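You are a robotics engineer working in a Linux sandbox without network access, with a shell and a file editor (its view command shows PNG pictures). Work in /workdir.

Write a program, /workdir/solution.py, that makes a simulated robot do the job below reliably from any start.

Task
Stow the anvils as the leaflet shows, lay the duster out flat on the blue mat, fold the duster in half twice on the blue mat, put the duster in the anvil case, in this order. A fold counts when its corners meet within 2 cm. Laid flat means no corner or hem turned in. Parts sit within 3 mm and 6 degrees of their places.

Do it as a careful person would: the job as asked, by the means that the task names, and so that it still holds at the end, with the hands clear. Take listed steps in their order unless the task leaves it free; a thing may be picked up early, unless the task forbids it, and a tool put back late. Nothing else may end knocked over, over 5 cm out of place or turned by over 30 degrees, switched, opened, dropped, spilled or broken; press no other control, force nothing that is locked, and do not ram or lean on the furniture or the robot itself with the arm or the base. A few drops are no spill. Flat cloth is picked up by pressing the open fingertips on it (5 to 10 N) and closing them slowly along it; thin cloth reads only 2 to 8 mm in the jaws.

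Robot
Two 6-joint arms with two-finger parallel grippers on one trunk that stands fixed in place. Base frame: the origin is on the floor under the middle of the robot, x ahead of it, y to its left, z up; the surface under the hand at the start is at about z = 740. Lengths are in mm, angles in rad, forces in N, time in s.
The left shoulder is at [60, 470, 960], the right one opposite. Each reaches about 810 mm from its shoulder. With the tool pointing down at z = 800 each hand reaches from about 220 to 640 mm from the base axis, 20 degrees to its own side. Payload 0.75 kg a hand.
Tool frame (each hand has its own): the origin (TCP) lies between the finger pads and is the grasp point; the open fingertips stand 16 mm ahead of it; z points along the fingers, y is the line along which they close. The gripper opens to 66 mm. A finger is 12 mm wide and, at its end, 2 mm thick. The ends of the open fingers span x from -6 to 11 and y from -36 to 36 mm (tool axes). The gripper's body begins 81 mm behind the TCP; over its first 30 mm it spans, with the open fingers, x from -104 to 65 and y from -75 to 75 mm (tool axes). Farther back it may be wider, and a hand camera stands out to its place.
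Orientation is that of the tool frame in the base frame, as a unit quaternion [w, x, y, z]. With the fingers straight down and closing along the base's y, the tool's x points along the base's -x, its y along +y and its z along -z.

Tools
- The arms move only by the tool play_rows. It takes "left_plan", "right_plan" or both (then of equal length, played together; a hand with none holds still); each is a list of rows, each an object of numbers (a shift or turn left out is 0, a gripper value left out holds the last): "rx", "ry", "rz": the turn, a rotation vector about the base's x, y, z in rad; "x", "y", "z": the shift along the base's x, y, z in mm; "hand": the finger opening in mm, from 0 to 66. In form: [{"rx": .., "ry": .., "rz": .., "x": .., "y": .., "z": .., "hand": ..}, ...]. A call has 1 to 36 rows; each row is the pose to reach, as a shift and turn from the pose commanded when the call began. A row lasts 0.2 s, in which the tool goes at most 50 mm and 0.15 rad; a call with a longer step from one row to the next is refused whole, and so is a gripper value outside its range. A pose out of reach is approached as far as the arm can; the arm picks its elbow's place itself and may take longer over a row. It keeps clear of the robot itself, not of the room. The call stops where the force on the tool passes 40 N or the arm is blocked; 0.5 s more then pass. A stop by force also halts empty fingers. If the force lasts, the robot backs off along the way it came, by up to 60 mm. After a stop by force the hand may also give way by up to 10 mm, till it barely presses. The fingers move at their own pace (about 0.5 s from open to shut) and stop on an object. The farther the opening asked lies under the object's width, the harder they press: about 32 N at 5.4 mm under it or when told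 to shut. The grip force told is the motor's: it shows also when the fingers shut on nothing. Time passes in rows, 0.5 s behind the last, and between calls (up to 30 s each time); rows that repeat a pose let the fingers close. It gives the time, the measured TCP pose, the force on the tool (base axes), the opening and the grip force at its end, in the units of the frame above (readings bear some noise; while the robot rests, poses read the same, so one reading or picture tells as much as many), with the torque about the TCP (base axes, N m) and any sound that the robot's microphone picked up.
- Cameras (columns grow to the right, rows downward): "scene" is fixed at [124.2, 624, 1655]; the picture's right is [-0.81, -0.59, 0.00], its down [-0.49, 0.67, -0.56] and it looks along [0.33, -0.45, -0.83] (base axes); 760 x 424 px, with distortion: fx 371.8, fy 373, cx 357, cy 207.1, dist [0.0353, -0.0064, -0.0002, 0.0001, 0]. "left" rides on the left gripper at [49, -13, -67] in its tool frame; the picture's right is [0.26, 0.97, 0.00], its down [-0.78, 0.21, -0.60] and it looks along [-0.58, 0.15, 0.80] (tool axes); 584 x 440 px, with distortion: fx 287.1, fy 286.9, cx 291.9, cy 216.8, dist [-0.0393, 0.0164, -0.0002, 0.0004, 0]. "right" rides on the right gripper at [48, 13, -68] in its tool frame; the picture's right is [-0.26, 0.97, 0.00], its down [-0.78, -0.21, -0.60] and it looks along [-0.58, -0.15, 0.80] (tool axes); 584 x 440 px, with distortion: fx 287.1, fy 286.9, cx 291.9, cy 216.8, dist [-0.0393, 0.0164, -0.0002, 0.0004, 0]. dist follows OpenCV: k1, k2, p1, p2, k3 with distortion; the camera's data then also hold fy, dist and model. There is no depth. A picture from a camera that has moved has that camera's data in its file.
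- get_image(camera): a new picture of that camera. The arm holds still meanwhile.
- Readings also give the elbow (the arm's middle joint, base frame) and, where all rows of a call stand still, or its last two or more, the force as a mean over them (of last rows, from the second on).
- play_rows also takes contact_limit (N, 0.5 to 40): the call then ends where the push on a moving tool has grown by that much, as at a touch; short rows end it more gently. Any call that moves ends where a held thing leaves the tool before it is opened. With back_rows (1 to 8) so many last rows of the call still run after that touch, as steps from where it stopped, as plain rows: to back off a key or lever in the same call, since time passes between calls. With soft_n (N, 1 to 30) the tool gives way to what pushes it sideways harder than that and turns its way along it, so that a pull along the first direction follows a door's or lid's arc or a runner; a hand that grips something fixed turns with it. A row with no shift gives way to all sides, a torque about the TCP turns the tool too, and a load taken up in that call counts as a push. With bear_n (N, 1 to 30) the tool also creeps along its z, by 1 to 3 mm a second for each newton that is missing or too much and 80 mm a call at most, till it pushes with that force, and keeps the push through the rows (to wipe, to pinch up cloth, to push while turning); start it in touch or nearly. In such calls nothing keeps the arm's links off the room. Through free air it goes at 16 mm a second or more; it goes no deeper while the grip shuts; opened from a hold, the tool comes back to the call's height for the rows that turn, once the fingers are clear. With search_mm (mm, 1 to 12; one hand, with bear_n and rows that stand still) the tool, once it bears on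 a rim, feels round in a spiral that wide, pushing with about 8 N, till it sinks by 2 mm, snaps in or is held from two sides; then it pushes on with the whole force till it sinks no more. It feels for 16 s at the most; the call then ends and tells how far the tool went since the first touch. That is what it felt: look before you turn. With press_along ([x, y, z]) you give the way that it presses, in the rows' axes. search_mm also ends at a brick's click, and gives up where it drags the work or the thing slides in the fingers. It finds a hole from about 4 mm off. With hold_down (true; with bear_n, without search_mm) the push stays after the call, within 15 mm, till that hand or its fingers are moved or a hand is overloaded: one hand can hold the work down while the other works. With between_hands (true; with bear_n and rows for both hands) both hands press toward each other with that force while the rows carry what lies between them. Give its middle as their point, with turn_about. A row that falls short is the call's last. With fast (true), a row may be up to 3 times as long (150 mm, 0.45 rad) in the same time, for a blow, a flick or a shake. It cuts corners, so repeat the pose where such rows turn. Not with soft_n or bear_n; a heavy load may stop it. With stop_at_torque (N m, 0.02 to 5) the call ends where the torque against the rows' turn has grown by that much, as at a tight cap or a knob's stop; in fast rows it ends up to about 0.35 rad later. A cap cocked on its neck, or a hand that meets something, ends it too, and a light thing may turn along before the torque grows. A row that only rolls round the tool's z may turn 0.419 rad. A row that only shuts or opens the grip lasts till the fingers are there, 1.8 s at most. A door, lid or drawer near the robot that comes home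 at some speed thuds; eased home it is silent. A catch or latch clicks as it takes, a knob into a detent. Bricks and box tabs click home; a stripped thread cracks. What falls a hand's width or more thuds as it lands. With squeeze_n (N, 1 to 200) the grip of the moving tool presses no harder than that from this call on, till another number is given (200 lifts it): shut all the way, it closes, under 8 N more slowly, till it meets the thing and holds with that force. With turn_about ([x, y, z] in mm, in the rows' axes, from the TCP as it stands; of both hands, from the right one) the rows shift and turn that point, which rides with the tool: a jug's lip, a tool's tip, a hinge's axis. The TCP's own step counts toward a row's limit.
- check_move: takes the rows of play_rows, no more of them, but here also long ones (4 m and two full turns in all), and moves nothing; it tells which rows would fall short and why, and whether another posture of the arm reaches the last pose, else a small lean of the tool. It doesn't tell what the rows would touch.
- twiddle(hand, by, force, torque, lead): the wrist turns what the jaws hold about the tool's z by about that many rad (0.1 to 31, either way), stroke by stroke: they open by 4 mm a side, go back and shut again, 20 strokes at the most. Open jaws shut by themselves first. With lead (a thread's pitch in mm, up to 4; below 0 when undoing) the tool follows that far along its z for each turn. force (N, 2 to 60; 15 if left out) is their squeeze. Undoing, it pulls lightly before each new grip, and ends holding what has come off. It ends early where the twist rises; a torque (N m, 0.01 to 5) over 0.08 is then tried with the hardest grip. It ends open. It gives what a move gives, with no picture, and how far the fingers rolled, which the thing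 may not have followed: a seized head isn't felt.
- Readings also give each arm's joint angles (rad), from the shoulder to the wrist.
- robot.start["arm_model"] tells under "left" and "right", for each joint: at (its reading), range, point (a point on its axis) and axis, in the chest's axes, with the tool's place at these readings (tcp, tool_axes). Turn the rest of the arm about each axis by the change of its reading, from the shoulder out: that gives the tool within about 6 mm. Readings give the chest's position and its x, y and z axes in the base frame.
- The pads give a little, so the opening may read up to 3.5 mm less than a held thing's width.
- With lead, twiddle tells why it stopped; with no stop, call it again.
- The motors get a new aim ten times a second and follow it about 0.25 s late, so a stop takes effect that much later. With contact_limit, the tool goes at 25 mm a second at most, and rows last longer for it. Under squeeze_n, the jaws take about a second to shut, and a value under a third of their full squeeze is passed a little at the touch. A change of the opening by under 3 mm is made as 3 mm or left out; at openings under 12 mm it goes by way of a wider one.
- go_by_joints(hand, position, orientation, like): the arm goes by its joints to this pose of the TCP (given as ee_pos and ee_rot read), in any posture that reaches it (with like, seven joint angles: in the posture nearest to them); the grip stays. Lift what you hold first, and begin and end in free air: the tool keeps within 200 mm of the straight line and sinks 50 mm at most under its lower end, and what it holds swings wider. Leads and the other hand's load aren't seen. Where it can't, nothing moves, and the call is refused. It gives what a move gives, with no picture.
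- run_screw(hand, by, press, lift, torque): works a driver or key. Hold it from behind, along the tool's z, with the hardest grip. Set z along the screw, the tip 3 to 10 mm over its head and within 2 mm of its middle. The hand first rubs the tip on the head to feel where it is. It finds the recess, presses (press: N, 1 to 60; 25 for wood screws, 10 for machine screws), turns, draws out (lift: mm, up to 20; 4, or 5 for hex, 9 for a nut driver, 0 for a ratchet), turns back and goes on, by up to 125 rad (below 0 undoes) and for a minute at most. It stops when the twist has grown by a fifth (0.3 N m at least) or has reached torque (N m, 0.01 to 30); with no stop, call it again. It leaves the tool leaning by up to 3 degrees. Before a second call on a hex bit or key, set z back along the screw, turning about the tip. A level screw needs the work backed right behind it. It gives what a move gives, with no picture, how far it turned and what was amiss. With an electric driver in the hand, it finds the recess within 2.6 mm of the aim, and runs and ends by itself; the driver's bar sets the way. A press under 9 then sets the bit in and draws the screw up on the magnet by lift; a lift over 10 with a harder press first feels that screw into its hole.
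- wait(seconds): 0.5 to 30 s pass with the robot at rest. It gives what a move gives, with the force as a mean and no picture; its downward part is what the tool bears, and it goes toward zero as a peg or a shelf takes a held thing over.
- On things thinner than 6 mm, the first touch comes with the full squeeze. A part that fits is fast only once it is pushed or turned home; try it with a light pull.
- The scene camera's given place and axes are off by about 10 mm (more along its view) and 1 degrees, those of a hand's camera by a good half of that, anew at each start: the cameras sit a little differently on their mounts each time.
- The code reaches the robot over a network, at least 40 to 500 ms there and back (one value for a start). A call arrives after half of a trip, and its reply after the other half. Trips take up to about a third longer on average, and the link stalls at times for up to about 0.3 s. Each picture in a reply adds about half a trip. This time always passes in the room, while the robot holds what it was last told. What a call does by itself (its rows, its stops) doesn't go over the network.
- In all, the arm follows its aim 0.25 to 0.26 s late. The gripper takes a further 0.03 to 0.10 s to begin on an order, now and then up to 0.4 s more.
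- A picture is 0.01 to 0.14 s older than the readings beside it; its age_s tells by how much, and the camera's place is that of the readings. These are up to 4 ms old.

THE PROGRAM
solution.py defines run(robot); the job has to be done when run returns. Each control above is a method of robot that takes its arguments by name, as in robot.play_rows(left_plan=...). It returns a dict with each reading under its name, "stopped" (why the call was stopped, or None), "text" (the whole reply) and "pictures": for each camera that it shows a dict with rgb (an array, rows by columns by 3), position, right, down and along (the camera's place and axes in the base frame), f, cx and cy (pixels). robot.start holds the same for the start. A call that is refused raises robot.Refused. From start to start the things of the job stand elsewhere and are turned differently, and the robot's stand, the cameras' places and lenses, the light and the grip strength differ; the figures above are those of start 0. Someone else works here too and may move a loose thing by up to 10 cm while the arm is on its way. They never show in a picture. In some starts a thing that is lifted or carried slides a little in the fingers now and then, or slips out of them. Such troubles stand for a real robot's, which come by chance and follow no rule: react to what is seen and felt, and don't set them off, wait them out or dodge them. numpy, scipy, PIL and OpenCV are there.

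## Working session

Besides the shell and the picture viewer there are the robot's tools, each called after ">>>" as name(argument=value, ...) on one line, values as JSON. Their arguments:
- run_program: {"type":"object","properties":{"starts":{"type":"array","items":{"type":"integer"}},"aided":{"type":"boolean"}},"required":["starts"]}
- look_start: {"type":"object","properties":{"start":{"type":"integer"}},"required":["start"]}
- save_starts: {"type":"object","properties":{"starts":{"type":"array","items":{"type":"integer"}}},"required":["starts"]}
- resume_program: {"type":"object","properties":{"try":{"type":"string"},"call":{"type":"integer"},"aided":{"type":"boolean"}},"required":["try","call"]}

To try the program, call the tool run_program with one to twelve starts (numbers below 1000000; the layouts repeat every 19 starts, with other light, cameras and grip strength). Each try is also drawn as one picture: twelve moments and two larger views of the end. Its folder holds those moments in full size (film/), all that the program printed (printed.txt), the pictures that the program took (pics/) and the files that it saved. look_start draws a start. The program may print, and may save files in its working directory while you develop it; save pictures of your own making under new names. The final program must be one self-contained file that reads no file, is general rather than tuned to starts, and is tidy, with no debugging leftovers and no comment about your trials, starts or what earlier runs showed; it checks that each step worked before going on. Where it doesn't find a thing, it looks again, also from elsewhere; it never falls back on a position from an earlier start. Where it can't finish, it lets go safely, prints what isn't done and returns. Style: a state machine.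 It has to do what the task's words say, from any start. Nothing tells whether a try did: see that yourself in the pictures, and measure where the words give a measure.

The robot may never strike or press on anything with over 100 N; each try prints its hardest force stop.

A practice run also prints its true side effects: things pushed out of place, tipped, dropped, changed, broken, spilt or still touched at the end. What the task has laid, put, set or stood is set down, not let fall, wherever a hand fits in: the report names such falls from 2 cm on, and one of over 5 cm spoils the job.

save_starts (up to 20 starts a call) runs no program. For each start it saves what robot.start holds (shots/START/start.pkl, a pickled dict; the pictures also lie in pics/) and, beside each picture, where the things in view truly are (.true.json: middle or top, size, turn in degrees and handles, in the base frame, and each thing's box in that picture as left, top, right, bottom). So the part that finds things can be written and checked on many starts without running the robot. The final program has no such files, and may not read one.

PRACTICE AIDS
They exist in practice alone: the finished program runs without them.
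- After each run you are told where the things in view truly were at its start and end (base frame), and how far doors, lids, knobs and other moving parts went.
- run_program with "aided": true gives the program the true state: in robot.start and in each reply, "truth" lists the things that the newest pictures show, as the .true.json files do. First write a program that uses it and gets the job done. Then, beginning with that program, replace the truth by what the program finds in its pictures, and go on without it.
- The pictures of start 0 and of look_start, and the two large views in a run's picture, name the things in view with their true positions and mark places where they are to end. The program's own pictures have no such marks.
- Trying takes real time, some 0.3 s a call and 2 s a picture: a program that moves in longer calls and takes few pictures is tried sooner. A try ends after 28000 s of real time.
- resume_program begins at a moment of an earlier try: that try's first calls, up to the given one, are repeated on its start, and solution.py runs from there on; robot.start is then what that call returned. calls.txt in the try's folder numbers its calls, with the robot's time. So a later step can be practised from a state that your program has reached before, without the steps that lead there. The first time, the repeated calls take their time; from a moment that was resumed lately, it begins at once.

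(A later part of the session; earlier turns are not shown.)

```bash
cd /workdir; cat src/40_rig.py src/25_outline.py
```

```text
class Rig:
    """Moves the hands to true poses and takes calibrated pictures."""

    def __init__(self, robot):
        self.robot = robot
        self.calibration = Calibration(robot.start)
        self.arms = self.calibration.arms
        self.white = {}

    def picture(self, camera):
        view = View(self.robot.get_image(camera=camera)["pictures"][camera], self.white.get(camera))
        self.white[camera] = view.white
        return view

    def look(self, arm):
        view = self.picture(arm.side)
        self.calibration.update(arm.side, view)
        return view

    def take(self, reply):
        for arm in self.arms.values():
            arm.read(reply)
        return reply

    def wait(self, seconds):
        self.take(self.robot.wait(seconds=seconds))

    def play(self, paths, gaps=None, **options):
        """Play equally long lists of joint readings, by arm."""
        steps, last = [], {arm: arm.aim for arm in paths}
        for index, readings in enumerate(zip(*paths.values())):
            aims = {arm: arm.command(joints) for arm, joints in zip(paths, readings)}
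            parts = 1 + int(max(rows_between(last[arm], aims[arm], 48, 0.145) for arm in paths))
            for share in np.arange(1, parts + 1) / parts:
                poses = {arm: between(last[arm], aims[arm], share) for arm in paths}
                steps.append((poses, gaps[index] if np.ndim(gaps) else gaps))
            last = aims
        for first in range(0, len(steps), 36):
            plans = {arm.side + "_plan": [] for arm in paths}
            for poses, gap in steps[first : first + 36]:
                for arm, (place, axes) in poses.items():
                    change = np.r_[place - arm.aim[0], turn_of(axes @ arm.aim[1].T)]
                    row = dict(zip(("x", "y", "z", "rx", "ry", "rz"), change.tolist()))
                    if gap is not None:
                        row["hand"] = float(gap)
                    plans[arm.side + "_plan"].append(row)
            reply = self.take(self.robot.play_rows(**plans, **options))
            if reply["stopped"] or "out of reach" in reply["text"]:
                for arm in paths:
                    arm.lose_aim()
                reason = reply["stopped"] or "a move fell short"
                raise Slip(reason) if "left the tool" in reason else Hitch(reason)
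            for arm in paths:
                arm.aim = poses[arm]

    @staticmethod
    def shares(rows):
        """How much of a move is done after each row: steady, then easing to a stop."""
        steps = np.r_[np.ones(max(0, int(np.ceil(rows - 1.0)))), 0.65, 0.3, 0.1]
        return np.cumsum(steps) / steps.sum()

    def swing(self, goals, gap=None):
        """Go to joint readings, by arm, with all joints turning evenly."""
        rows = 0.0
        for arm, joints in goals.items():
            poses = [arm.pose(stage) for stage in np.linspace(arm.goal, joints, 9)]
            rows = max(rows, *(8 * rows_between(*pair, 38, 0.12) for pair in zip(poses, poses[1:])))
        shares = np.r_[0.3 / max(rows, 1.0) * 0.6, self.shares(rows)]
        paths = {arm: arm.goal + np.outer(shares, goals[arm] - arm.goal) for arm in goals}
        self.play(paths, gap)

    def room(self, readings, gap=50.0, as_read=False):
        """How near the arms are to each other at readings, by arm."""
        (first, radii), (second, others) = (arm.body(readings[arm], gap, as_read) for arm in readings)
        return (cdist(first, second) - radii[:, None] - others).min()

    def clearance(self, plan):
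        """How near the arms come to each other on a list of swings, at each of their stages."""
        now, gaps = {arm: arm.goal for arm in self.arms.values()}, []
        for goals in plan:
            for stage in zip(*(np.linspace(now[arm], goals.get(arm, now[arm]), 12) for arm in now)):
                gaps.append(self.room(dict(zip(now, stage))))
            now.update(goals)
        return np.array(gaps)

    def apart(self, holds):
        """Two holds, with the hands leaned to their sides till the robot takes them to be clear."""
        for lean in np.arange(0, 21, 4) * DEG:
            leaned = {
                arm: (point, turn([-lean * arm.sign, 0, 0]) @ axes) for arm, (point, axes) in holds.items()
            }
            if self.room(self.readings(leaned), 4.0, as_read=True) > 28:
                break
        return leaned

    def rest(self, arm):
        """The readings at which an arm is out of the other's way."""
        point = np.array([320.0, 300 * arm.sign, 1030.0])
        return arm.solve(*arm.tip_pose(point, tool_axes(-0.6 * arm.sign)))

    def go(self, goals, gap=None):
        """Swing to readings, by arm, in an order that keeps the arms clear of each other."""
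        plans = [[goals]]
        for aside in (False, True):
            for first, second in (self.arms.values(), reversed(self.arms.values())):
                turns = [{arm: goals[arm]} for arm in (first, second) if arm in goals]
                plans.append([{second: self.rest(second)}] * aside + turns)

        def crowding(plan):
            return (np.maximum(48 - self.clearance(plan), 0) ** 2).sum() + 10 * (len(plan) - 1)

        plan = min(plans, key=crowding) if crowding([goals]) else [goals]
        gaps = self.clearance(plan)
        if gaps[-1] < 8 or gaps.min() < min(30, gaps[0] - 4, gaps[-1] - 4):
            raise Hitch("the arms are in each other's way")
        for step in plan:
            self.swing(step, gap)
        for arm, joints in goals.items():
            if not arm.aim_known:
                self.take_aim(arm, joints)

    def line(self, goals, gap=None, step=20.0, **options):
        """Go straight to true poses, by arm, by at most step a row."""
        starts = {arm: arm.pose(arm.goal) for arm in goals}
        shares = self.shares(max(rows_between(starts[arm], goals[arm], step, 0.08) for arm in goals))
        poses = {arm: [between(starts[arm], goals[arm], share) for share in shares] for arm in goals}
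        self.follow(poses, gap, **options)

    def follow(self, poses, gaps=None, **options):
        """Play equally long lists of true poses, by arm."""
        paths = {}
        for arm in poses:
            path = [arm.goal]
            for pose in poses[arm]:
                path.append(arm.solve(*pose, seed=path[-1]))
                if path[-1] is None:
                    raise Hitch(f"a pose is out of the {arm.side} arm's reach")
            paths[arm] = path[1:]
        self.play(paths, gaps, **options)

    def grip(self, arms, gaps, **options):
        """Move only the fingers, one opening a row."""
        self.play({arm: [arm.goal] * len(gaps) for arm in arms}, gaps, **options)

    def take_aim(self, arm, joints):
        """Go to readings in free air by an absolute command, so that the command is known."""
        place, axes = arm.command(joints)
        reply = self.robot.go_by_joints(
            hand=arm.side,
            position=place.tolist(),
            orientation=np.roll(Rotation.from_matrix(axes).as_quat(), 1).tolist(),
            like=np.insert(joints, 2, 0.0).tolist(),
        )
        arm.aim, arm.aim_known = (place, axes), True
        if self.take(reply)["stopped"]:
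            arm.lose_aim()

    @staticmethod
    def readings(holds):
        """The joint readings for holds, by arm: points for the fingertips with the tools' axes."""
        goals = {arm: arm.solve(*arm.tip_pose(*hold)) for arm, hold in holds.items()}
        if any(joints is None for joints in goals.values()):
            raise Hitch("a hold is out of reach")
        return goals

    def reach(self, holds, gap=None):
        self.go(self.readings(holds), gap)

    def park(self, *arms):
        goals = {arm: self.rest(arm) for arm in arms}
        if any(abs(arm.goal - joints).max() > 0.01 for arm, joints in goals.items()):
            self.go(goals, OPEN)

    def carry(self, *stages, step=20.0, gap=None):
        """Lead the fingertips through a list of holds, from the first, at which they are."""
        legs = [
            1e-6 + max(rows_between(start[arm], end[arm], step, 0.09) for arm in start)
            for start, end in zip(stages, stages[1:])
        ]
        ends, poses = np.cumsum(legs), {arm: [] for arm in stages[0]}
        for done in self.shares(ends[-1]) * ends[-1]:
            leg = min(np.searchsorted(ends, done), len(legs) - 1)
            share = 1 - (ends[leg] - done) / legs[leg]
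            for arm, path in poses.items():
                path.append(arm.tip_pose(*between(stages[leg][arm], stages[leg + 1][arm], share)))
        self.follow(poses, gap)

    def settle(self, holds):
        """Lead the hands on by as much as they rest short of holds; returns where they are led to."""
        led = holds
        for _ in range(2):
            lacks = {arm: arm.tip_pose(*hold)[0] - arm.pose()[0] for arm, hold in holds.items()}
            if max(map(length, lacks.values())) < 2:
                break
            led = {arm: (point + 0.8 * lacks[arm], axes) for arm, (point, axes) in led.items()}
            self.lift(led)
        return led

    def lift(self, holds, step=10.0):
        """Stop pressing, and go straight to holds."""
        for arm in holds:
            arm.press = 0.0
        self.line({arm: arm.tip_pose(*hold) for arm, hold in holds.items()}, step=step)

    def rise(self, arms, height, step=20.0):
        """Move the hands straight up; a stretched arm leans its tool to do so."""
        holds = {}
        for arm in arms:
            arm.press = 0.0
            place, axes = arm.pose(arm.goal)
            holds[arm] = (place + axes @ TIP, axes)
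        self.carry(holds, moved(holds, UP * height), step=step)

    def touch(self, holds, force):
        """Lower the fingertips to holds on a surface, till they press on it with this force."""

        def pose(arm, height):
            return arm.tip_pose(*moved(holds, UP * height)[arm])

        for arm in holds:
            arm.press = 2.0
        self.line({arm: pose(arm, 2.0) for arm in holds}, step=10)
        for height in (1.0, 0.0, -1.0, -2.0, -3.0):
            lacks = {arm: force + Arm.FRICTION - arm.force[2] for arm in holds}
            weak = [arm for arm in holds if lacks[arm] > 1]
            if not weak:
                break
            for arm in weak:
                arm.press += min(lacks[arm], force + 2)
            self.follow({arm: [pose(arm, height)] for arm in weak})


class Outline:
    """The duster's outline on a level surface, pieced together from views on a 1 mm grid."""

    def __init__(self, mat, z):
        spans = np.arange(BENCH_FRONT - 6, 290), np.arange(BENCH_RIGHT, 480), [z]
        self.grid = to_base(mat, np.dstack(np.meshgrid(*spans)))
        self.cloth = np.zeros(self.grid.shape[:2], bool)
        self.range = np.full(self.cloth.shape, np.inf)
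        self.points, self.hidden, self.area = np.zeros((0, 3)), np.zeros(0, bool), 0.0

    def add(self, view):
        """Take from a view the cells that no view has shown from about as near."""
        pixels = view.project(self.grid)
        distance = length(self.grid - view.place)
        fresh = view.shows(pixels) & (distance < 0.7 * self.range)
        yellow = sample(ndimage.binary_opening(view.has(YELLOW)).astype(np.float32), pixels)
        self.cloth[fresh], self.range[fresh] = yellow[fresh] > 0.5, distance[fresh]
        mask = cv2.morphologyEx(self.cloth.astype(np.uint8), cv2.MORPH_CLOSE, np.ones((3, 3)))
        loops = cv2.findContours(mask, cv2.RETR_EXTERNAL, cv2.CHAIN_APPROX_NONE)[0]
        if loops:
            loop = max(loops, key=cv2.contourArea)
            cells = loop[:, 0, 1], loop[:, 0, 0]
            self.points, self.area = self.grid[cells], cv2.contourArea(loop)
            self.ranges = ndimage.minimum_filter(self.range, 5)[cells]
            self.hidden = ndimage.maximum_filter(np.isinf(self.range), 5)[cells]
        return self

    def middle(self):
        return (self.points.min(axis=0) + self.points.max(axis=0)) / 2

    def yaw(self):
        return wrap(cv2.minAreaRect(np.float32(self.points[:, :2]))[2] * DEG, np.pi / 2)

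    def depth(self, point):
        """How far a point lies inside the outline."""
        return cv2.pointPolygonTest(np.float32(self.points[::3, :2]), point[:2].tolist(), True)

    def corner(self, way):
        """The corner that lies farthest along a way, with what the picture's blur takes off it."""
        out = self.points @ way
        tip = out > out.max() - 1.5
        if self.hidden[tip].any():
            raise Hitch("a corner of the duster is hidden")
        return self.points[tip].mean(axis=0) + way * (1.0 + self.ranges[tip].mean() / 250)

    def corners(self):
        """The far left, near left, near right and far right corner."""
        angles = self.yaw() + np.arange(45, 360, 90) * DEG
        return np.array([self.corner(toward(angle)) for angle in angles])

    def edge(self, point, way):
        """Where the line through a point leaves the outline along a way."""
        offsets = self.points[~self.hidden] - point
        on_line = abs(offsets @ np.cross(way, UP)) < 8
        if not on_line.any():
            raise Hitch("an edge of the duster is hidden")
        return point + way * (offsets[on_line] @ way).max()
```

```bash
cd /workdir; for d in runs/055* runs/057* runs/060*; do echo -n "$(basename $d | sed 's/_start/_/') $(grep -h '^layout' $d/trace.txt | cut -c7-30) : "; grep -h 'first_fold' $d/trace.txt | sed 's/.*first_fold//; s/D-A//; s/C-B//; s/\.\]/]/g; s/\. / /g; s/  */ /g' | tr '\n' '|'; echo; done; cat mk.sh; cat dev/ed.py
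```

```text
055_0  0 w=27 :  37.7 [-13 -7] [-10 -17] | 37.0 [-6 -9] [-4 2] | 36.9 [ 1 -11] [ 2 15] | 37.1 [ 2 -11] [ 3 18] |
055_10  10 w=30 :  38.1 [-13 -10] [-11 -22] | 37.4 [ -3 -14] [-2 -5] |
055_12  12 w=30 :  37.9 [ 4 -10] [ 5 -1] |
055_13  13 w=30 : 
055_16  16 w=27 :  37.8 [-9 -3] [-8 -5] | 37.8 [-2 -7] [-1 7] |
055_18  18 w=27 :  38.4 [-15 -9] [-13 -33] | 37.5 [ -1 -13] [-1 -8] |
055_22  3 w=30 :  38.0 [-9 -7] [-7 -5] | 37.7 [ -1 -14] [0 1] |
055_29  10 w=30 :  38.7 [-18 -4] [-14 -49] |
055_3  3 w=27 :  37.7 [-5 -9] [-1 -2] |
055_35  16 w=27 : 
055_41  3 w=30 :  37.7 [-7 -6] [-6 -6] | 37.5 [ -3 -10] [-2 -3] |
055_7  7 w=30 : 
057_0  0 land=22 crimp=0 :  37.8 [-4 -9] [-2 -4] | 37.9 [-2 -6] [-6 0] |
057_1  1 land=22 :  37.8 [-6 -9] [-4 -9] | 37.6 [ 1 -9] [-2 1] |
057_11  11 :  38.0 [-4 -7] [-1 -0] | 38.4 [ 0 -3] [-6 4] |
057_14  14 land=22 :  38.0 [-7 -7] [ -5 -14] | 37.7 [ 0 -6] [-4 -1] |
057_15  15 :  38.1 [-4 -8] [ -4 -10] | 37.6 [ 6 -8] [-0 2] |
057_17  17 :  38.1 [-9 -9] [ -6 -15] | 37.5 [ -3 -10] [-2 -4] |
057_2  2 :  37.9 [-5 -7] [-5 -8] | 37.7 [ 1 -7] [-3 -1] |
057_4  4 land=22 :  37.8 [-5 -9] [-4 -5] | 38.0 [-0 -7] [-5 1] |
057_5  5 :  38.3 [-8 -6] [ -7 -11] | 37.6 [ 4 -7] [-2 2] |
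057_6  6 land=22 :  37.6 [-8 -8] [ -7 -14] | 37.6 [-0 -6] [-7 -2] |
057_8  8 :  38.1 [-3 -7] [-3 -4] | 38.1 [ 0 -6] [-4 -0] |
057_9  9 land=22 crimp=0 :  38.0 [-3 -9] [-2 -6] | 37.8 [ 3 -8] [-2 0] |
060_20  1 : 
060_22  3 :  38.0 [-5 -9] [-4 -2] | 38.1 [-5 -9] [-3 -1] |
060_25  6 press=5.5 :  37.5 [-3 -8] [ -3 -10] | 37.4 [ 2 -10] [ 2 -1] |
060_26  7 force=5 :  37.8 [-3 -9] [ -2 -11] | 37.8 [ 2 -10] [ 2 -3] |
060_29  10 :  38.1 [-5 -7] [-4 -7] | 37.9 [ 2 -9] [2 5] |
060_31  12 force=5 press=5.5 :  37.9 [-5 -9] [-3 -5] | 38.1 [ 3 -12] [4 9] |
060_32  13 force=5 :  37.9 [ -3 -11] [-1 -4] | 38.0 [ 4 -13] [5 5] |
060_33  14 :  38.0 [-4 -8] [-2 -1] | 38.2 [ 4 -11] [ 5 11] |
060_34  15 force=5 :  37.9 [-4 -7] [-3 -4] | 38.1 [ 4 -11] [5 7] | 38.9 [ 16 -16] [14 26] | 39.9 [ 20 -17] [18 32] |
060_35  16 force=5 press=5.5 :  37.9 [ -3 -10] [-3 -3] | 38.1 [ 3 -12] [3 8] | 38.9 [ 12 -15] [10 24] | 40.0 [ 23 -18] [18 42] |
060_36  17 :  38.0 [ -6 -10] [ -6 -12] | 37.6 [ 1 -13] [1 1] |
060_37  18 press=5.5 : 
#!/bin/bash
cd /workdir; cat src/*.py dev/rec.py "$@" > solution.py
def sub(f,*pairs):
    import glob; f=(glob.glob('/workdir/src/'+f+'*') or [f])[0]
    s=open(f).read()
    for a,b in zip(pairs[::2],pairs[1::2]):
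        assert a in s,(f,a); s=s.replace(a,b)
    open(f,'w').write(s)
def put(f,name,text):
    """replace a method or function by name"""
    import glob,re; f=(glob.glob('/workdir/src/'+f+'*') or [f])[0]; s=open(f).read()
    m=re.search(r'^( *)def '+name+r'\(.*?\n(?=\n+ {0,%d}\S|\n*\Z)'%(len(re.search(r'^( *)def '+name+r'\(',s,re.M).group(1))),s,re.M|re.S)
    open(f,'w').write(s[:m.start()]+text.strip('\n')+'\n'*bool(text)+s[m.end()+(not text):])
```

```bash
cd /workdir; cat src/50_anvilwork.py
```

```text
# ---------------------------------------------------------------- stowing the anvils


class AnvilStates:
    """The states that stow the anvils, with the left hand. Each returns the next state."""

    # Where the hand looks for anvils, in the case's frame; the first three cover their usual places.
    LOOKOUTS = (
        (-235, -40), (-235, 110), (-145, 190), (-200, -170), (-110, 0), (-240, 250),
        (-60, 200), (-90, -170), (-250, 30), (-160, 290),
    )  # fmt: skip
    # How far above the underside of each head the fingertips take hold; the vee is held by its cheeks.
    GRIP_HEIGHT = {"flat": 4.5, "vee": 13.5, "ball": 4.0, "spot": 4.0}
    CARRY_HEIGHT = BLOCK_TOP + 62
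    STEEPEST_TILT = 56 * DEG

    def __init__(self, rig, then):
        self.rig, self.then = rig, then
        self.arm, self.places = rig.arms["left"], rig.calibration
        self.loose = self.places.empty_holes
        self.sightings = {}
        self.held = None
        self.lookouts = []
        self.plan_search()

    # Looking.

    def plan_search(self, around=None):
        """List places to look from, with whether to look for a fallen anvil too."""
        points = [to_base(self.places.case, (x, y, 940.0)) for x, y in self.LOOKOUTS]
        first = [(point, False) for point in points[:3]]
        if around is not None:
            above = np.array([np.clip(around[0] - 45, 275, 520), around[1] + 10, 915.0])
            points.sort(key=lambda point: length(point - above))
            first = [(above, True)]
        self.lookouts = first + [(point, True) for point in points]

    def busy_spots(self, view):
        """Points on bench, mat and felt near which a view shows short edges."""
        spans = np.arange(-264, 90, 1.5), np.arange(-260, 330, 1.5), [0.0]
        grid = to_base(self.places.case, np.dstack(np.meshgrid(*spans)))
        grid[..., 2] = self.places.surface(grid)
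        heads, height = grid + UP * 28, view.place[2] - BENCH - 30
        pixels = view.project(heads)
        shown = view.shows(pixels) & (length(heads - view.place) < 1.45 * height + 40)
        edged = shown & (length(sample(view.grain(1.5 * view.focal[0] / height), pixels)) > 0.35)
        busy = shown & (ndimage.uniform_filter(1.0 * edged, 33) > 0.03) & (grid[..., 2] < BLOCK_TOP)
        return list(grid[4::16, ::16][busy[4::16, ::16]])

    def sight(self, fallen, also_at=()):
        """Note the loose anvils that the hand's camera shows now."""
        view = self.rig.look(self.arm)
        spots = self.busy_spots(view) + list(also_at)
        for name, anvil in seek(view, self.loose, spots, self.loose[:1] * fallen).items():
            if anvil.score > (0.26 if anvil.lean < 0.1 else 0.2):
                self.sightings[name] = anvil

    def look_at_held(self):
        """The held anvil as it sits in the fingers now, which may have let it slide."""
        view = self.rig.look(self.arm)
        anvil = expected = self.held.carried(ORIGIN, view.tool)
        ray, axle = unit(anvil.middle - view.place), view.tool[1][:, 1]
        for depths, pitches, reach, step in (
            (np.arange(-6, 11, 2), np.arange(-16, 17, 4), 9, 0.9),
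            (np.arange(-2, 2.1, 1), np.arange(-3, 3.1, 1.5), 2, 0.3),
        ):
            tries = (anvil.changed(ray * by, axle * pitch * DEG) for by in depths for pitch in pitches)
            anvil = max(
                (each.matched(view, reach, step, held=True) for each in tries),
                key=lambda each: each.score - 0.25 * length(each.axes[:, 2] - expected.axes[:, 2]),
            )
        if anvil.score > 0.14:
            self.held = anvil.carried(view.tool, ORIGIN)

    # Planning.

    def seat(self, name):
        """An anvil as the leaflet shows it in the case."""
        hole = to_base(self.places.case, (HOLE_X, HOLE_Y[name], BLOCK_TOP))
        return Anvil(name, hole, turn(UP * self.places.case[2]))

    def posture_at_hole(self, name):
        """The tool's yaw and the least tilt with which it reaches an anvil's hole."""
        above = self.seat(name).place + UP * 40
        yaw = self.places.case[2] if name == "vee" else self.arm.bearing(above)
        tilts = np.arange(8, 40) * DEG
        spares = [self.arm.spare(above, tool_axes(yaw, tilt)) for tilt in tilts]
        return yaw, np.interp(14, spares, tilts)

    def distance_to_things(self, points):
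        """How far points are from the case and from the anvils other than the one in turn."""
        own = to_own(self.places.case, points)
        distances = [box_distance(own, *box) for box in CASE_BOXES]
        others = [self.sightings[name] for name in self.loose[1:] if name in self.sightings]
        for anvil in others + [self.seat(name) for name in HOLE_Y if name not in self.loose]:
            own = (points - anvil.place) @ anvil.axes
            beyond = own[:, 2] - np.clip(own[:, 2], -SHANK, anvil.shape.points[:, 2].max())
            distances.append(np.hypot(np.maximum(length(own[:, :2]) - anvil.shape.radius, 0), beyond))
        return np.min(distances, axis=0)

    def room(self, pose, gap):
        """How much room the hand has at a pose; below 0 if it can't be there."""
        joints = self.arm.solve(*pose)
        if not Arm.at_ease(joints) or self.arm.solve(pose[0] + UP * 100, pose[1], joints) is None:
            return -1.0
        points, radii = self.arm.body(joints, gap)
        to_platform = (box_distance(points, *PLATFORM) - radii).min()
        return min(to_platform / 2 - 4, (self.distance_to_things(points) - radii).min() - 3)

    def grasp_pose(self, anvil, axes):
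        """The tool's pose with the middle of its pads on the anvil's head."""
        if anvil.lean > 0.1:
            ground = self.places.surface(anvil.middle)
            tip = anvil.middle + 6 * axes[:, 2]
            tip[2] = max(tip[2], ground + 7)
        else:
            tip = anvil.place + at_height(6 * axes[:, 2], self.GRIP_HEIGHT[anvil.name])
        return tip - axes @ TIP, axes

    def plan_grasp(self, anvil):
        """The tool's axes and opening that leave most room and suit what comes next."""
        wanted, tilt = self.posture_at_hole(anvil.name)
        yaws, tilts = np.arange(-110, 70, 10) * DEG, [tilt]
        if anvil.lean > 0.1:
            tilt = max(self.STEEPEST_TILT - anvil.lean - 4 * DEG, -38 * DEG)
            tilts = [tilt, 0.0, 20 * DEG]
            if anvil.lean < 3:
                wanted = heading(anvil.axes[:, 2])
                yaws = [wanted, wanted + np.pi]
        elif anvil.name == "vee":
            yaws = heading(anvil.axes[:, 0]) + np.array([0, np.pi])
        options = []
        for yaw, lean, margin in product(yaws, tilts, (22, 12)):
            axes, gap = tool_axes(yaw, lean), 2 * anvil.shape.radius + margin
            room = self.room(self.grasp_pose(anvil, axes), gap)
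            if room > 0:
                unwanted = 5 * abs(wrap(yaw - wanted)) + 50 * abs(lean - tilt)
                options.append((min(room, 18) + 0.55 * margin - unwanted, axes, gap))
        if not options:
            raise GiveUp(f"the hand has no room to take the {anvil.name} anvil")
        return max(options, key=lambda option: option[0])[1:]

    def plan_set_down(self, lean):
        """The tool's pose that sets the held anvil down with this lean, where there is room."""
        own = self.held.axes[:, 2]
        tilt = wrap(np.arctan2(-own[0], -own[2]) - lean)
        options = []
        for x, y, swing in product(range(-180, -29, 50), range(-200, 251, 50), (-0.6, 0.0, 0.6)):
            point = to_base(self.places.case, (x, y, 0.0))
            point[2] = self.places.surface(point)
            yaw = self.arm.bearing(point) + swing + np.pi / 2 * (lean < 0)
            axes = tool_axes(yaw, tilt)
            anvil = self.held.carried(ORIGIN, (np.zeros(3), axes))
            place = Anvil.resting(anvil.name, point, anvil.lean).place - anvil.place
            space = self.distance_to_things(point[None] + UP * 20)[0] - 45
            spare = 60 if lean == 0 else 470 - self.arm.distance(point)
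            room = min(self.room((place, axes), OPEN), space, spare, 25)
            options.append((room - 0.02 * abs(self.arm.distance(point) - 430), (place, axes)))
        room, pose = max(options, key=lambda option: option[0])
        if room < 0:
            raise GiveUp("there is no room to set the anvil down")
        return pose

    # Moving.

    def lift(self):
        """Raise the held anvil till it is clear of the other things."""
        place, axes = self.arm.pose(self.arm.goal)
        height = self.CARRY_HEIGHT - self.held.carried(ORIGIN, (place, axes)).place[2]
        self.rig.line({self.arm: (place + UP * height, axes)}, step=14)
        if self.arm.gap < 12:
            raise Hitch("the anvil has left the fingers")

    def release(self, margin):
        self.rig.grip([self.arm], [min(self.arm.gap + margin, OPEN)] * 2)
        self.held = None
        self.rig.rise([self.arm], 64, step=14)

    def set_down(self):
        """Set the held anvil down on a free place, as nearly upright as this grip allows."""
        arm, rig = self.arm, self.rig
        self.lift()
        self.look_at_held()
        own = self.held.axes[:, 2]
        needed = np.arctan2(-own[0], -own[2])
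        lean = 0.0 if -0.7 < needed < self.STEEPEST_TILT else np.sign(needed) * np.pi / 2
        place, axes = self.plan_set_down(lean)
        rig.go({arm: arm.solve(place + UP * 100, axes)})
        rig.line({arm: (place + UP * 10, axes)}, step=14)
        rig.line({arm: (place - UP, axes)}, step=3)
        where = self.held.carried(ORIGIN, arm.pose()).middle
        self.release(20)
        self.plan_search(where)

    def let_go(self):
        """Free the hand after a hitch; returns the state to go on with."""
        if self.held is not None and self.arm.gap > 12:
            self.set_down()
        else:
            self.held = None
            self.plan_search(self.arm.tip())
            self.rig.rise([self.arm], max(875 - self.arm.tip()[2], 5))
        return self.find_anvil

    # The states.

    def find_anvil(self):
        if not self.loose:
            return self.check_case
        first_round = len(self.loose) == len(HOLE_Y)
        while self.loose[0] not in self.sightings or (
            first_round and self.lookouts and not self.lookouts[0][1]
        ):
            if not self.lookouts:
                raise GiveUp(f"the {self.loose[0]} anvil is nowhere to be seen")
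            point, fallen = self.lookouts.pop(0)
            self.rig.reach({self.arm: (point, tool_axes(-0.26, -0.2))}, OPEN)
            self.sight(fallen)
        return self.pick_anvil

    def pick_anvil(self):
        arm, rig, name = self.arm, self.rig, self.loose[0]
        known = self.sightings.pop(name)
        axes, gap = self.plan_grasp(known)
        place, _ = self.grasp_pose(known, axes)
        rig.go({arm: arm.solve(place + UP * 100, axes)}, OPEN)
        rig.line({arm: (place + UP * 40, axes)})
        self.sight(known.lean > 0.1, [at_height(known.place, self.places.surface(known.place))])
        anvil = self.sightings.get(name)
        if anvil is None or not anvil.agrees_with(known):
            rig.rise([arm], 60)
            return self.find_anvil
        del self.sightings[name]
        rig.line({arm: self.grasp_pose(anvil, axes)}, gap, step=10)
        view = rig.look(arm)
        anvil = anvil.matched(view, 8, 0.5)
        if anvil.score < 0.15:
            raise Hitch(f"the {name} anvil is not between the fingers")
        rig.grip([arm], [0, 0])
        self.held = anvil.carried(view.tool, ORIGIN).centred()
        width = 2 * (VEE_HALF if name == "vee" and anvil.lean < 0.1 else anvil.shape.radius)
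        if not -4 < arm.gap - width < 1.5:
            self.release(gap - arm.gap)
            raise Hitch(f"the {name} anvil sits badly in the fingers")
        return self.insert_anvil if anvil.lean < 0.1 else self.right_anvil

    def right_anvil(self):
        self.set_down()
        return self.find_anvil

    def insert_anvil(self):
        arm, rig, name = self.arm, self.rig, self.loose[0]
        posture = tool_axes(*self.posture_at_hole(name))

        def over_hole(height):
            axes = turn(np.cross(posture @ self.held.axes[:, 2], UP)) @ posture
            return {arm: (self.seat(name).place + UP * height - axes @ self.held.place, axes)}

        def height():
            return self.held.carried(ORIGIN, arm.pose()).place[2] - BLOCK_TOP

        self.lift()
        rig.line(over_hole(self.CARRY_HEIGHT - BLOCK_TOP), step=25)
        rig.line(over_hole(SHANK + 13), step=10)
        self.look_at_held()
        rig.line(over_hole(SHANK + 5), step=4)
        rig.line(over_hole(SHANK - 9), step=3)
        if height() > SHANK - 4.5:
            with suppress(Hitch):  # the search always ends with a stop
                rig.play({arm: [arm.goal] * 3}, bear_n=5, search_mm=5, press_along=[0, 0, -1])
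            arm.lose_aim()
            if height() > SHANK - 4.5:
                raise Hitch(f"the {name} anvil doesn't enter its hole")
        rig.line(over_hole(0.0), step=4)
        self.release(10)
        self.loose.remove(name)
        return self.check_anvil if self.loose else self.check_case

    def check_anvil(self):
        return self.check_seats(list(HOLE_Y)[: list(HOLE_Y).index(self.loose[0])][-1:])

    def check_case(self):
        return self.check_seats(HOLE_Y)

    def check_seats(self, names):
        """Look whether these anvils sit home; one that doesn't is loose again."""
        view = self.rig.look(self.arm)
        self.plan_search()
        for name in names:
            for back in (None, 45, 25):
                if back is not None:
                    point = self.seat(name).place + (-back, 10, 75)
                    self.rig.reach({self.arm: (point, tool_axes(-0.26))}, OPEN)
                    view = self.rig.look(self.arm)
                seat = self.seat(name)
                anvil = seat.refined(view)
                twist = abs(wrap(heading(anvil.axes[:, 0]) - self.places.case[2], np.pi))
                if anvil.score > 0.22 and length(anvil.place - seat.place) < 2.5 and twist < 5 * DEG:
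                    break
            else:
                self.loose.insert(0, name)
                self.plan_search(seat.place)
                if anvil.score > 0.22:
                    self.sightings[name] = anvil
                break
        return self.find_anvil if self.loose else self.then
```

```bash
cd /workdir; sed -n '/def spare/,/def body/p' src/30_arm.py | head -70; cat dev/g2.py; python dev/g2.py 057; python dev/g2.py 060; cat dev/mock.py | head -60; cat tf.sh tr.sh
```

```text
    def spare(self, point, axes):
        """How much reach is left with the fingertips at a point; a low wrist reaches less far."""
        wrist = point - self.HAND * axes[:, 2] - self.shoulder - self.errors[12:15]
        return self.REACH + 0.3 * min(wrist[2], 0) - length(wrist)

    def tip_pose(self, point, axes):
        """The tool's pose with its fingertips at a point, leaning out as far as the reach needs."""
        swing = unit(np.cross(axes[:, 2], point - self.shoulder))
        leans = np.linspace(0, 54 * DEG, 10)
        spares = [self.spare(point, turn(swing * lean) @ axes) for lean in leans]
        axes = turn(swing * np.interp(0, np.maximum.accumulate(spares), leans)) @ axes
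        return point + UP * 5 * abs(axes[2, 0]) - axes @ TIP, axes

    def solve(self, place, axes, seed=None):
        """The readings at which the tool truly has this pose, or None if it is out of reach."""
        if seed is None:
            swing = self.bearing(place)
            roll = wrap(heading(np.cross(axes[:, 1], UP)) - swing)
            sign = self.axles[0, 2]
            seed = [sign * swing, 0.4, 1.5, 0.0, 1.1, -sign * roll]
        joints = np.array(seed, float)
        for _ in range(40):
            here, now, pivots, axles = self.true_chain(joints)
            miss = np.r_[place - here, 250 * turn_of(axes @ now.T)]
            if length(miss) < 0.03:
                return joints
            slopes = np.c_[np.cross(axles, here - pivots), 250 * axles]
            step = np.linalg.solve(slopes @ slopes.T + 20 * np.eye(6), slopes @ miss)
            joints += step * min(1.0, 0.35 / abs(step).max())
            joints = np.clip(joints, self.limits[:, 0] + 0.03, self.limits[:, 1] - 0.03)
        return None

    @staticmethod
    def at_ease(joints):
        """Whether a posture keeps clear of the stretched elbow and the straight wrist."""
        return joints is not None and joints[2] > 0.55 and joints[4] > 0.25 and abs(joints[3]) < 2.2

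    def gravity(self, joints, support=0.0):
        """The torque on each joint, in N m, of the arm's weight and a support under the tips."""
        place, axes, pivots, axles = self.chain(joints)
        centres = np.array(
            [pivots[1], 0.3 * pivots[1] + 0.7 * pivots[2], pivots[2:4].mean(axis=0),
             pivots[3:5].mean(axis=0), pivots[4:6].mean(axis=0), place - axes @ [12, 0, 105]]
        )  # fmt: skip
        pull = -9.81e-3 * np.array([0.0, 0.8, 0.33, 0.41, 0.12, 0.6])
        levers = np.array([pull[j:] @ (centres[j:] - pivots[j]) for j in range(6)])
        levers += 1e-3 * support * (place + axes @ TIP - pivots)
        return (np.cross(levers, UP) * axles).sum(axis=1)

    def command(self, joints):
        """Make these readings the goal; the pose to command leads it by sag and friction."""
        self.way = np.clip(self.way + (joints - self.goal) / 0.001, -1, 1)
        self.goal = joints
        load = self.gravity(joints, self.press)
        lead = (self.DRAG + self.DRAG_BY_LOAD * abs(load)) * self.way - self.SAG * load
        return self.chain(joints + lead)[:2]


class Calibration:
    """Learns the arms' errors and the places of mat and case from the edges in each picture."""

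    def __init__(self, start):
        size = len(Arm.SPREAD)
        self.state = np.zeros(2 * size + 6)
        self.part = {"left": slice(0, size), "right": slice(size, 2 * size)}
        self.part.update(mat=slice(2 * size, 2 * size + 3), case=slice(2 * size + 3, None))
        self.spread = None
        self.arms = {side: Arm(side, start, self.state[self.part[side]]) for side in SIDES}
        self.mat = self.state[self.part["mat"]]
        self.case = self.state[self.part["case"]]
import sys; sys.path.insert(0,'/workdir/dev')
from mock import *
for d in sorted(sum([glob.glob(f'runs/{a}*') for a in sys.argv[1:]],[])):
    r=d[5:]; L=pickle.load(open(d+'/log.pkl','rb')); X=extra(r)
    ks=[k for k in X if str(k).startswith('truth:check_first')]; ke=[k for k in X if str(k).startswith('truth:check_second')]
    if not ke: continue
    n0,n1=int(ks[-1].split('@')[1]),int(ke[0].split('@')[1]); T0,T1=X[ks[-1]][1],X[ke[0]][1]
    hand=lambda n:L[n][2].get('left_plan',[{}])[-1].get('hand')
    e=[n for n in range(n0,n1) if hand(n)==0][0]; m=max(k for k in X if isinstance(k,int) and k<e); b=[n for n in range(m,e) if hand(n)][0]
    u=[n for n in range(e+1,n1) if hand(n)]
    rig,_=make(0,X[m]['state']); P={}
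    for n in (b-1,e,u[0]-1,u[0],u[2]-1,u[2]):
        k=n
        while 'left_joint angles' not in L[k][1]: k-=1
        rig.take(L[k][1]); a=rig.arms['right']; P[n]=(a.tip(),rig.arms['left'].tip(),a.pose()[1][:,1]*np.sign(a.pose()[1][0,1]),a.gap)
    D,C,B,A=T0; f=lambda v:'%3.0f'%v
    al=level(B-A); ac=np.cross(UP,al); cr=level(B+C-A-D)
    print(r[9:].rjust(2),'lane',f((P[b-1][0]-A)@ac),'shut',f((P[e][0]-A)@ac),'land',f((P[u[0]-1][0]-A)@ac),'| L',f((P[b-1][1]-A)@ac),f((P[e][1]-A)@ac),f((P[u[0]-1][1]-A)@ac),'| u/2',f((C-D)@ac/2),'yD',f((D-A)@ac),
      '| x',f((P[e][0]-A)@al),f((B-P[u[0]-1][0])@al),'z',f(P[u[0]-1][0][2]-742),'yaw',f(heading(P[u[0]-1][2])/DEG),'rise',f(P[u[0]-1][2][2]/DEG),'pin',f((B-P[u[2]-1][0])@al+6),'%.1f'%((P[u[2]][0]-P[u[2]][2]*P[u[2]][3]/2)[2]-742),f((B-(P[u[2]][0]-P[u[2]][2]*P[u[2]][3]/2))@al),'brush %.1f'%((P[u[2]][0]+P[u[2]][2]*P[u[2]][3]/2)[2]-742),'| D',f((T1[0]-T1[2])@al),f((T1[0]-T1[2])@ac),'A',f((T1[3]-T1[2])@al),f((T1[3]-T1[2])@ac))
 0 lane  14 shut  16 land  21 | L 109 108 113 | u/2   3 yD  -6 | x  33  40 z  31 yaw  -3 rise   4 pin  52 6.7  50 brush 17.5 | D  22   7 A   3  10
 1 lane  14 shut  15 land  20 | L 108 105 106 | u/2   5 yD  -9 | x  37  31 z  32 yaw   1 rise   0 pin  48 8.6  46 brush 11.5 | D  24  -2 A   9  -5
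11 lane  14 shut  18 land  19 | L 110 108 110 | u/2   3 yD  -3 | x  31  35 z  20 yaw  -3 rise   4 pin  50 7.6  46 brush 17.6 | D   8  14 A  -6   8
14 lane  13 shut  18 land  18 | L 109 106 108 | u/2   3 yD  -6 | x  34  39 z  25 yaw   3 rise  -0 pin  52 6.5  49 brush 9.1 | D   8  -7 A  -6  -2
15 lane  16 shut  17 land  19 | L 108 108 110 | u/2   5 yD  -8 | x  33  38 z  15 yaw   3 rise  -0 pin  52 7.5  48 brush 9.8 | D  -1  -9 A  19   1
17 lane  14 shut  17 land  18 | L 109 106 109 | u/2   3 yD -10 | x  28  37 z  14 yaw   4 rise   0 pin  52 6.5  49 brush 8.8 | D  67  27 A -41  11
 2 lane  12 shut  18 land  19 | L 109 108 110 | u/2   3 yD  -7 | x  32  36 z  17 yaw   2 rise   0 pin  52 6.4  50 brush 8.8 | D   6  -5 A  -6   3
 4 lane  15 shut  18 land  20 | L 110 110 109 | u/2   4 yD  -7 | x  32  36 z  27 yaw   1 rise   0 pin  52 6.3  50 brush 9.2 | D  19   6 A   3   5
 5 lane  18 shut  20 land  19 | L 111 109 111 | u/2   5 yD  -7 | x  34  34 z  16 yaw   2 rise   0 pin  53 7.0  50 brush 9.4 | D   1  -4 A  -9  -1
 6 lane  14 shut  19 land  17 | L 110 108 106 | u/2   2 yD  -6 | x  34  39 z  27 yaw   1 rise   0 pin  52 8.9  49 brush 11.4 | D  13  -9 A  -7  -9
 8 lane  15 shut  19 land  23 | L 109 105 114 | u/2   3 yD  -6 | x  33  37 z  17 yaw   2 rise   0 pin  53 7.5  49 brush 10.0 | D  10   6 A  -7  13
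 9 lane  17 shut  17 land  20 | L 110 103 111 | u/2   4 yD  -8 | x  31  39 z  25 yaw   1 rise  -0 pin  53 6.9  50 brush 9.3 | D  24  -6 A  -2  -7
22 lane  16 shut  18 land  23 | L 111 107 113 | u/2   4 yD  -9 | x  30  34 z  15 yaw  -4 rise   4 pin  50 7.9  45 brush 18.4 | D  20  -1 A  14  13
25 lane  15 shut  17 land  23 | L 110 109 114 | u/2   4 yD -10 | x  34  30 z  16 yaw   2 rise   0 pin  48 5.9  45 brush 9.7 | D  14   4 A   0   6
26 lane  17 shut  20 land  23 | L 111 110 111 | u/2   3 yD -10 | x  35  32 z  17 yaw   1 rise   0 pin  46 6.6  45 brush 10.4 | D   8  -8 A   0   1
29 lane  11 shut  18 land  24 | L 112 109 116 | u/2   7 yD  -9 | x  35  32 z  17 yaw   2 rise   0 pin  45 8.0  43 brush 11.7 | D  11   3 A   5   9
31 lane  13 shut  16 land  24 | L 110 109 114 | u/2  11 yD -12 | x  42  29 z  17 yaw   2 rise   1 pin  41 6.4  42 brush 10.4 | D  35  -1 A   6  11
32 lane  15 shut  18 land  25 | L 109 108 115 | u/2   9 yD -13 | x  34  30 z  16 yaw   1 rise   0 pin  46 7.7  43 brush 11.6 | D   4  -8 A   2   4
33 lane  15 shut  16 land  27 | L 109 107 116 | u/2  11 yD -11 | x  33  31 z  18 yaw   0 rise   0 pin  47 6.9  44 brush 10.7 | D   9  -5 A   4   6
34 lane  10 shut  15 land  36 | L 108 107 127 | u/2  24 yD -17 | x  34  32 z  15 yaw   5 rise   0 pin  45 7.8  44 brush 12.9 | D   5  25 A   4  23
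35 lane   8 shut  16 land  41 | L 106 104 128 | u/2  30 yD -18 | x  32  33 z  17 yaw   6 rise   0 pin  48 6.1  46 brush 11.6 | D  23  16 A  32  35
36 lane  12 shut  15 land  25 | L 107 107 113 | u/2   7 yD -13 | x  35  33 z  16 yaw   3 rise   0 pin  46 7.5  43 brush 12.2 | D  18  -4 A   9  12
# kinematic dry run of the duster states with an ideal robot and a rectangular outline
import sys; sys.path.insert(0,'/workdir/dev')
from util import *
source(globals()); V={}
L=pickle.load(open('/workdir/runs/052_start10/log.pkl','rb')); X=extra('052_start10')
def make(yc,st):
    rig=Rig(type('R',(),{'start':L[0][1]})); c=rig.calibration; c.state[:]=st; c.mat[:]=(485,yc,0); c.case[:]=(525,yc+320,0); rig.worst={}
    def play(paths,gaps=None,**k):
        for i,qs in enumerate(zip(*paths.values())):
            for a,q in zip(paths,qs):
                w=rig.worst; w['jump']=min(w.get('jump',0),-abs(q-a.goal).max()*57); cmd=a.command(q); a.joints=q; a.force=np.array([0,0,20]); a.squeeze=20; a.aim_known=True
                if gaps is not None: a.gap=max(3,gaps[i] if np.ndim(gaps) else gaps)
                P,R=a.body(q,a.gap); O=to_own(c.case,P)
                for k,v in dict(plat=(box_distance(P,*PLATFORM)-R).min(),case=min((box_distance(O,*b)-R).min() for b in CASE_BOXES),elbow=q[2]*57,wrist=q[4]*57,leaf=(705+0.3*(P[:,2]-740)-P[:,0]-R).min()).items(): w[k]=min(v,w.get(k,999))
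            w['room']=min(w.get('room',999),rig.room({a:a.goal for a in rig.arms.values()},max(a.gap for a in paths),True))
    rig.play=play; rig.wait=lambda s:0
    for a in rig.arms.values(): a.goal=a.joints=rig.rest(a); a.aim_known=True
    d=DusterStates(rig,None); d.glance=lambda *a:d.outline; return rig,d
def rect(d,c,w,h):
    o=Outline(d.places.mat,743); C=np.array([[w,h,0],[-w,h,0],[-w,-h,0],[w,-h,0]])/2+[*c,743]
    o.points=np.vstack([np.linspace(C[i-1],C[i],300) for i in range(4)]); o.hidden=np.zeros(1200,bool); o.ranges=np.zeros(1200); o.area=w*h; d.outline=o; d.middle=o.middle()
if __name__=='__main__':
  for yc in(-125,-25,25,75):
    rig,d=make(yc,X[61]['state']); y=25 if yc>0 else -70
    for f,a in((d.fold_once,(d.goal[:2],282,282)),(d.fold_twice,((444,y),282,141)),(d.stow_duster,((515,y),141,141))):
        rect(d,*a); rig.park(*rig.arms.values()); rig.worst={}
        try: f()
        except Hitch as e: print('HITCH',e)
        print(yc,f.__name__,{k:round(v) for k,v in rig.worst.items()})
  rig,d=make(-25,X[61]['state']); rect(d,(444,-70),282,137); print(d.plan_squaring()); d.square_fold(); print(d.plan_squaring()); rect(d,(480,-250),282,282); d.tow_duster(); d.smooth_duster()
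#!/bin/bash
# trace without the towing lines (only the last flat check)
for d in runs/$1*; do ./tr.sh ${d#runs/}/ ${2:-1} 200 | awk '/^==/{next} / flat \[/{f=$0; sub(/.*-> /,"",f); n++; next} {if(f){print "x" n, f; f=""}; print} END{if(f)print "x" n, f}' | sed 's/ slid[^e].*//; s/PRINT //; s/_fold//; s/DCB-A//' | cut -c1-${3:-130}; done
#!/bin/bash
for d in $([[ $1 == */ ]] && echo runs/$1 || echo runs/$1*); do echo "== $d"; tail -n +${2:-1} $d/trace.txt | awk '/^Traceback/{t=1} t&&/^  /{if(/^  File/)l=$0; next} /^Traceback/{next} /^  stroke/{printf "%s -> ", substr($0,10); next} {if(t&&l){print l; l=""} print}' | sed 's/, /,/g; s/\. \+/ /g; s/\.\]/]/g; s/\[ \+/[/g; s/  \+/ /g' | cut -c1-${3:-150}; done
```

```bash
cd /workdir; sed -n 1,70p src/10_head.py; grep -n "def \|^class " src/10_head.py src/30_arm.py | sed 's/src.//' | cut -c1-110 | tail -62; sed -n '/def surface/,/^$/p;/def mat_depth/,/^$/p' src/30_arm.py
```

```text
"""Stow four anvils in their case, lay the duster flat, fold it twice and put it in the case.

The job is a state machine (class Job). Under it lie:
  View         one picture of a hand camera, with its colours sorted into classes
  Outline      the duster's outline from above, pieced together from views
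  Anvil        an anvil's shape at a pose, which can be fitted to the edges in a view
  Arm          kinematics of one arm, with its errors, sag and friction
  Calibration  a Kalman filter for the arms' errors and the places of mat and case
  Rig          moving and looking
Lengths are in mm, angles in rad, forces in N; places are in the base frame.
"""

from collections import Counter
from contextlib import suppress
from functools import cached_property
from itertools import product

import cv2
import numpy as np
from scipy import ndimage
from scipy.spatial.distance import cdist
from scipy.spatial.transform import Rotation

SIDES = ("left", "right")
DEG = np.pi / 180
UP = np.array([0.0, 0.0, 1.0])
ORIGIN = (np.zeros(3), np.eye(3))

# The gripper, in its tool frame.
OPEN = 66.0
TIP = np.array([4.0, 0.0, 16.0])
GRIPPER_BOXES = (
    ((-35, -54, -135), (35, 54, -78)),
    ((-104, -22, -135), (-35, 22, -96)),
    ((33, -28, -92), (65, 28, -60)),
    ((-30, -30, -215), (30, 30, -135)),
)
PLATFORM = ((-300, -700, 0), (200, 700, 830))

# The bench and the things on it. The case's own x runs from its front wall to its holes.
BENCH = 740.0
MAT_HALF = 200.0
MAT_TOP = BENCH + 2.0
CASE_BACK, CASE_HALF = 138.0, 104.0
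CASE_WALL = 8.0
BLOCK_FRONT = 58.0
BLOCK_TOP = BENCH + 40.0
WALL_TOP = BENCH + 36.0
FELT_TOP = BENCH + 8.0
HOLE_X, HOLE_RADIUS = 100.0, 9.8
HOLE_Y = {"flat": 75.0, "vee": 22.0, "ball": -28.0, "spot": -76.0}
CASE_BOXES = (
    ((-CASE_BACK, -CASE_HALF, 0), (CASE_WALL - CASE_BACK, CASE_HALF, WALL_TOP)),
    ((-CASE_BACK, -CASE_HALF, 0), (CASE_BACK, CASE_WALL - CASE_HALF, WALL_TOP)),
    ((-CASE_BACK, CASE_HALF - CASE_WALL, 0), (CASE_BACK, CASE_HALF, WALL_TOP)),
    ((BLOCK_FRONT, -CASE_HALF, 0), (CASE_BACK, CASE_HALF, BLOCK_TOP)),
)
SHANK, SHANK_RADIUS, VEE_HALF = 24.0, 9.0, 11.7
CLOTH = 283.0
# The bench's front edge and right end, from the middle of the mat.
BENCH_FRONT, BENCH_RIGHT = -230.0, -452.0

# Colour classes of a picture, as bits.
PALE, BLUE, WOOD, FELT, YELLOW, DARK, LIT = 1, 2, 4, 8, 16, 32, 64


class GiveUp(Exception):
    """The job can't be finished."""


10_head.py:67:class GiveUp(Exception):
10_head.py:71:class Hitch(Exception):
10_head.py:75:class Slip(Hitch):
10_head.py:82:def turn(vector):
10_head.py:87:def turn_of(matrix):
10_head.py:92:def unit(vector):
10_head.py:96:def length(vector):
10_head.py:100:def heading(vector):
10_head.py:104:def toward(angle):
10_head.py:108:def wrap(angle, period=2 * np.pi):
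10_head.py:112:def at_height(point, z):
10_head.py:116:def level(vector):
10_head.py:121:def moved(holds, shift):
10_head.py:126:def tool_axes(yaw, tilt=0.0):
10_head.py:131:def between(start, end, share):
10_head.py:137:def rows_between(start, end, shift, angle):
10_head.py:142:def box_points(low, high, step=18.0):
10_head.py:147:def box_distance(points, low, high):
10_head.py:151:def to_base(place, points):
10_head.py:156:def to_own(place, points):
30_arm.py:4:class Arm:
30_arm.py:22:    def __init__(self, side, start, errors):
30_arm.py:38:    def read(self, reply):
30_arm.py:44:    def lose_aim(self):
30_arm.py:52:    def chain(self, joints):
30_arm.py:62:    def true_chain(self, joints):
30_arm.py:72:    def pose(self, joints=None):
30_arm.py:76:    def tip(self):
30_arm.py:80:    def body(self, joints, gap, as_read=False):
30_arm.py:91:    def error_slopes(self, point):
30_arm.py:95:        def about(ways, centre):
30_arm.py:98:        def along(ways):
30_arm.py:107:    def bearing(self, point):
30_arm.py:110:    def distance(self, point):
30_arm.py:113:    def spare(self, point, axes):
30_arm.py:118:    def tip_pose(self, point, axes):
30_arm.py:126:    def solve(self, place, axes, seed=None):
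30_arm.py:146:    def at_ease(joints):
30_arm.py:150:    def gravity(self, joints, support=0.0):
30_arm.py:162:    def command(self, joints):
30_arm.py:171:class Calibration:
30_arm.py:174:    def __init__(self, start):
30_arm.py:186:    def begin(self, side, view):
30_arm.py:196:    def mat_depth(self, points):
30_arm.py:200:    def surface(self, points):
30_arm.py:207:    def fit_mount(self, side, view):
30_arm.py:229:    def set_camera(self, side, view, slack=np.zeros(6)):
30_arm.py:238:    def landmarks(self, view):
30_arm.py:247:    def update(self, side, view):
    def mat_depth(self, points):
        """How far points lie inside the mat's edge."""
        return MAT_HALF - abs(to_own(self.mat, points)[..., :2]).max(axis=-1)

    def surface(self, points):
        """The height of the bench, the mat or the case under points."""
        x, y, _ = np.moveaxis(to_own(self.case, points), -1, 0)
        in_case = (abs(x) < CASE_BACK) & (abs(y) < CASE_HALF)
        areas = [in_case & (x > BLOCK_FRONT), in_case, self.mat_depth(points) > 0]
        return np.select(areas, [BLOCK_TOP, FELT_TOP, MAT_TOP], BENCH)
```

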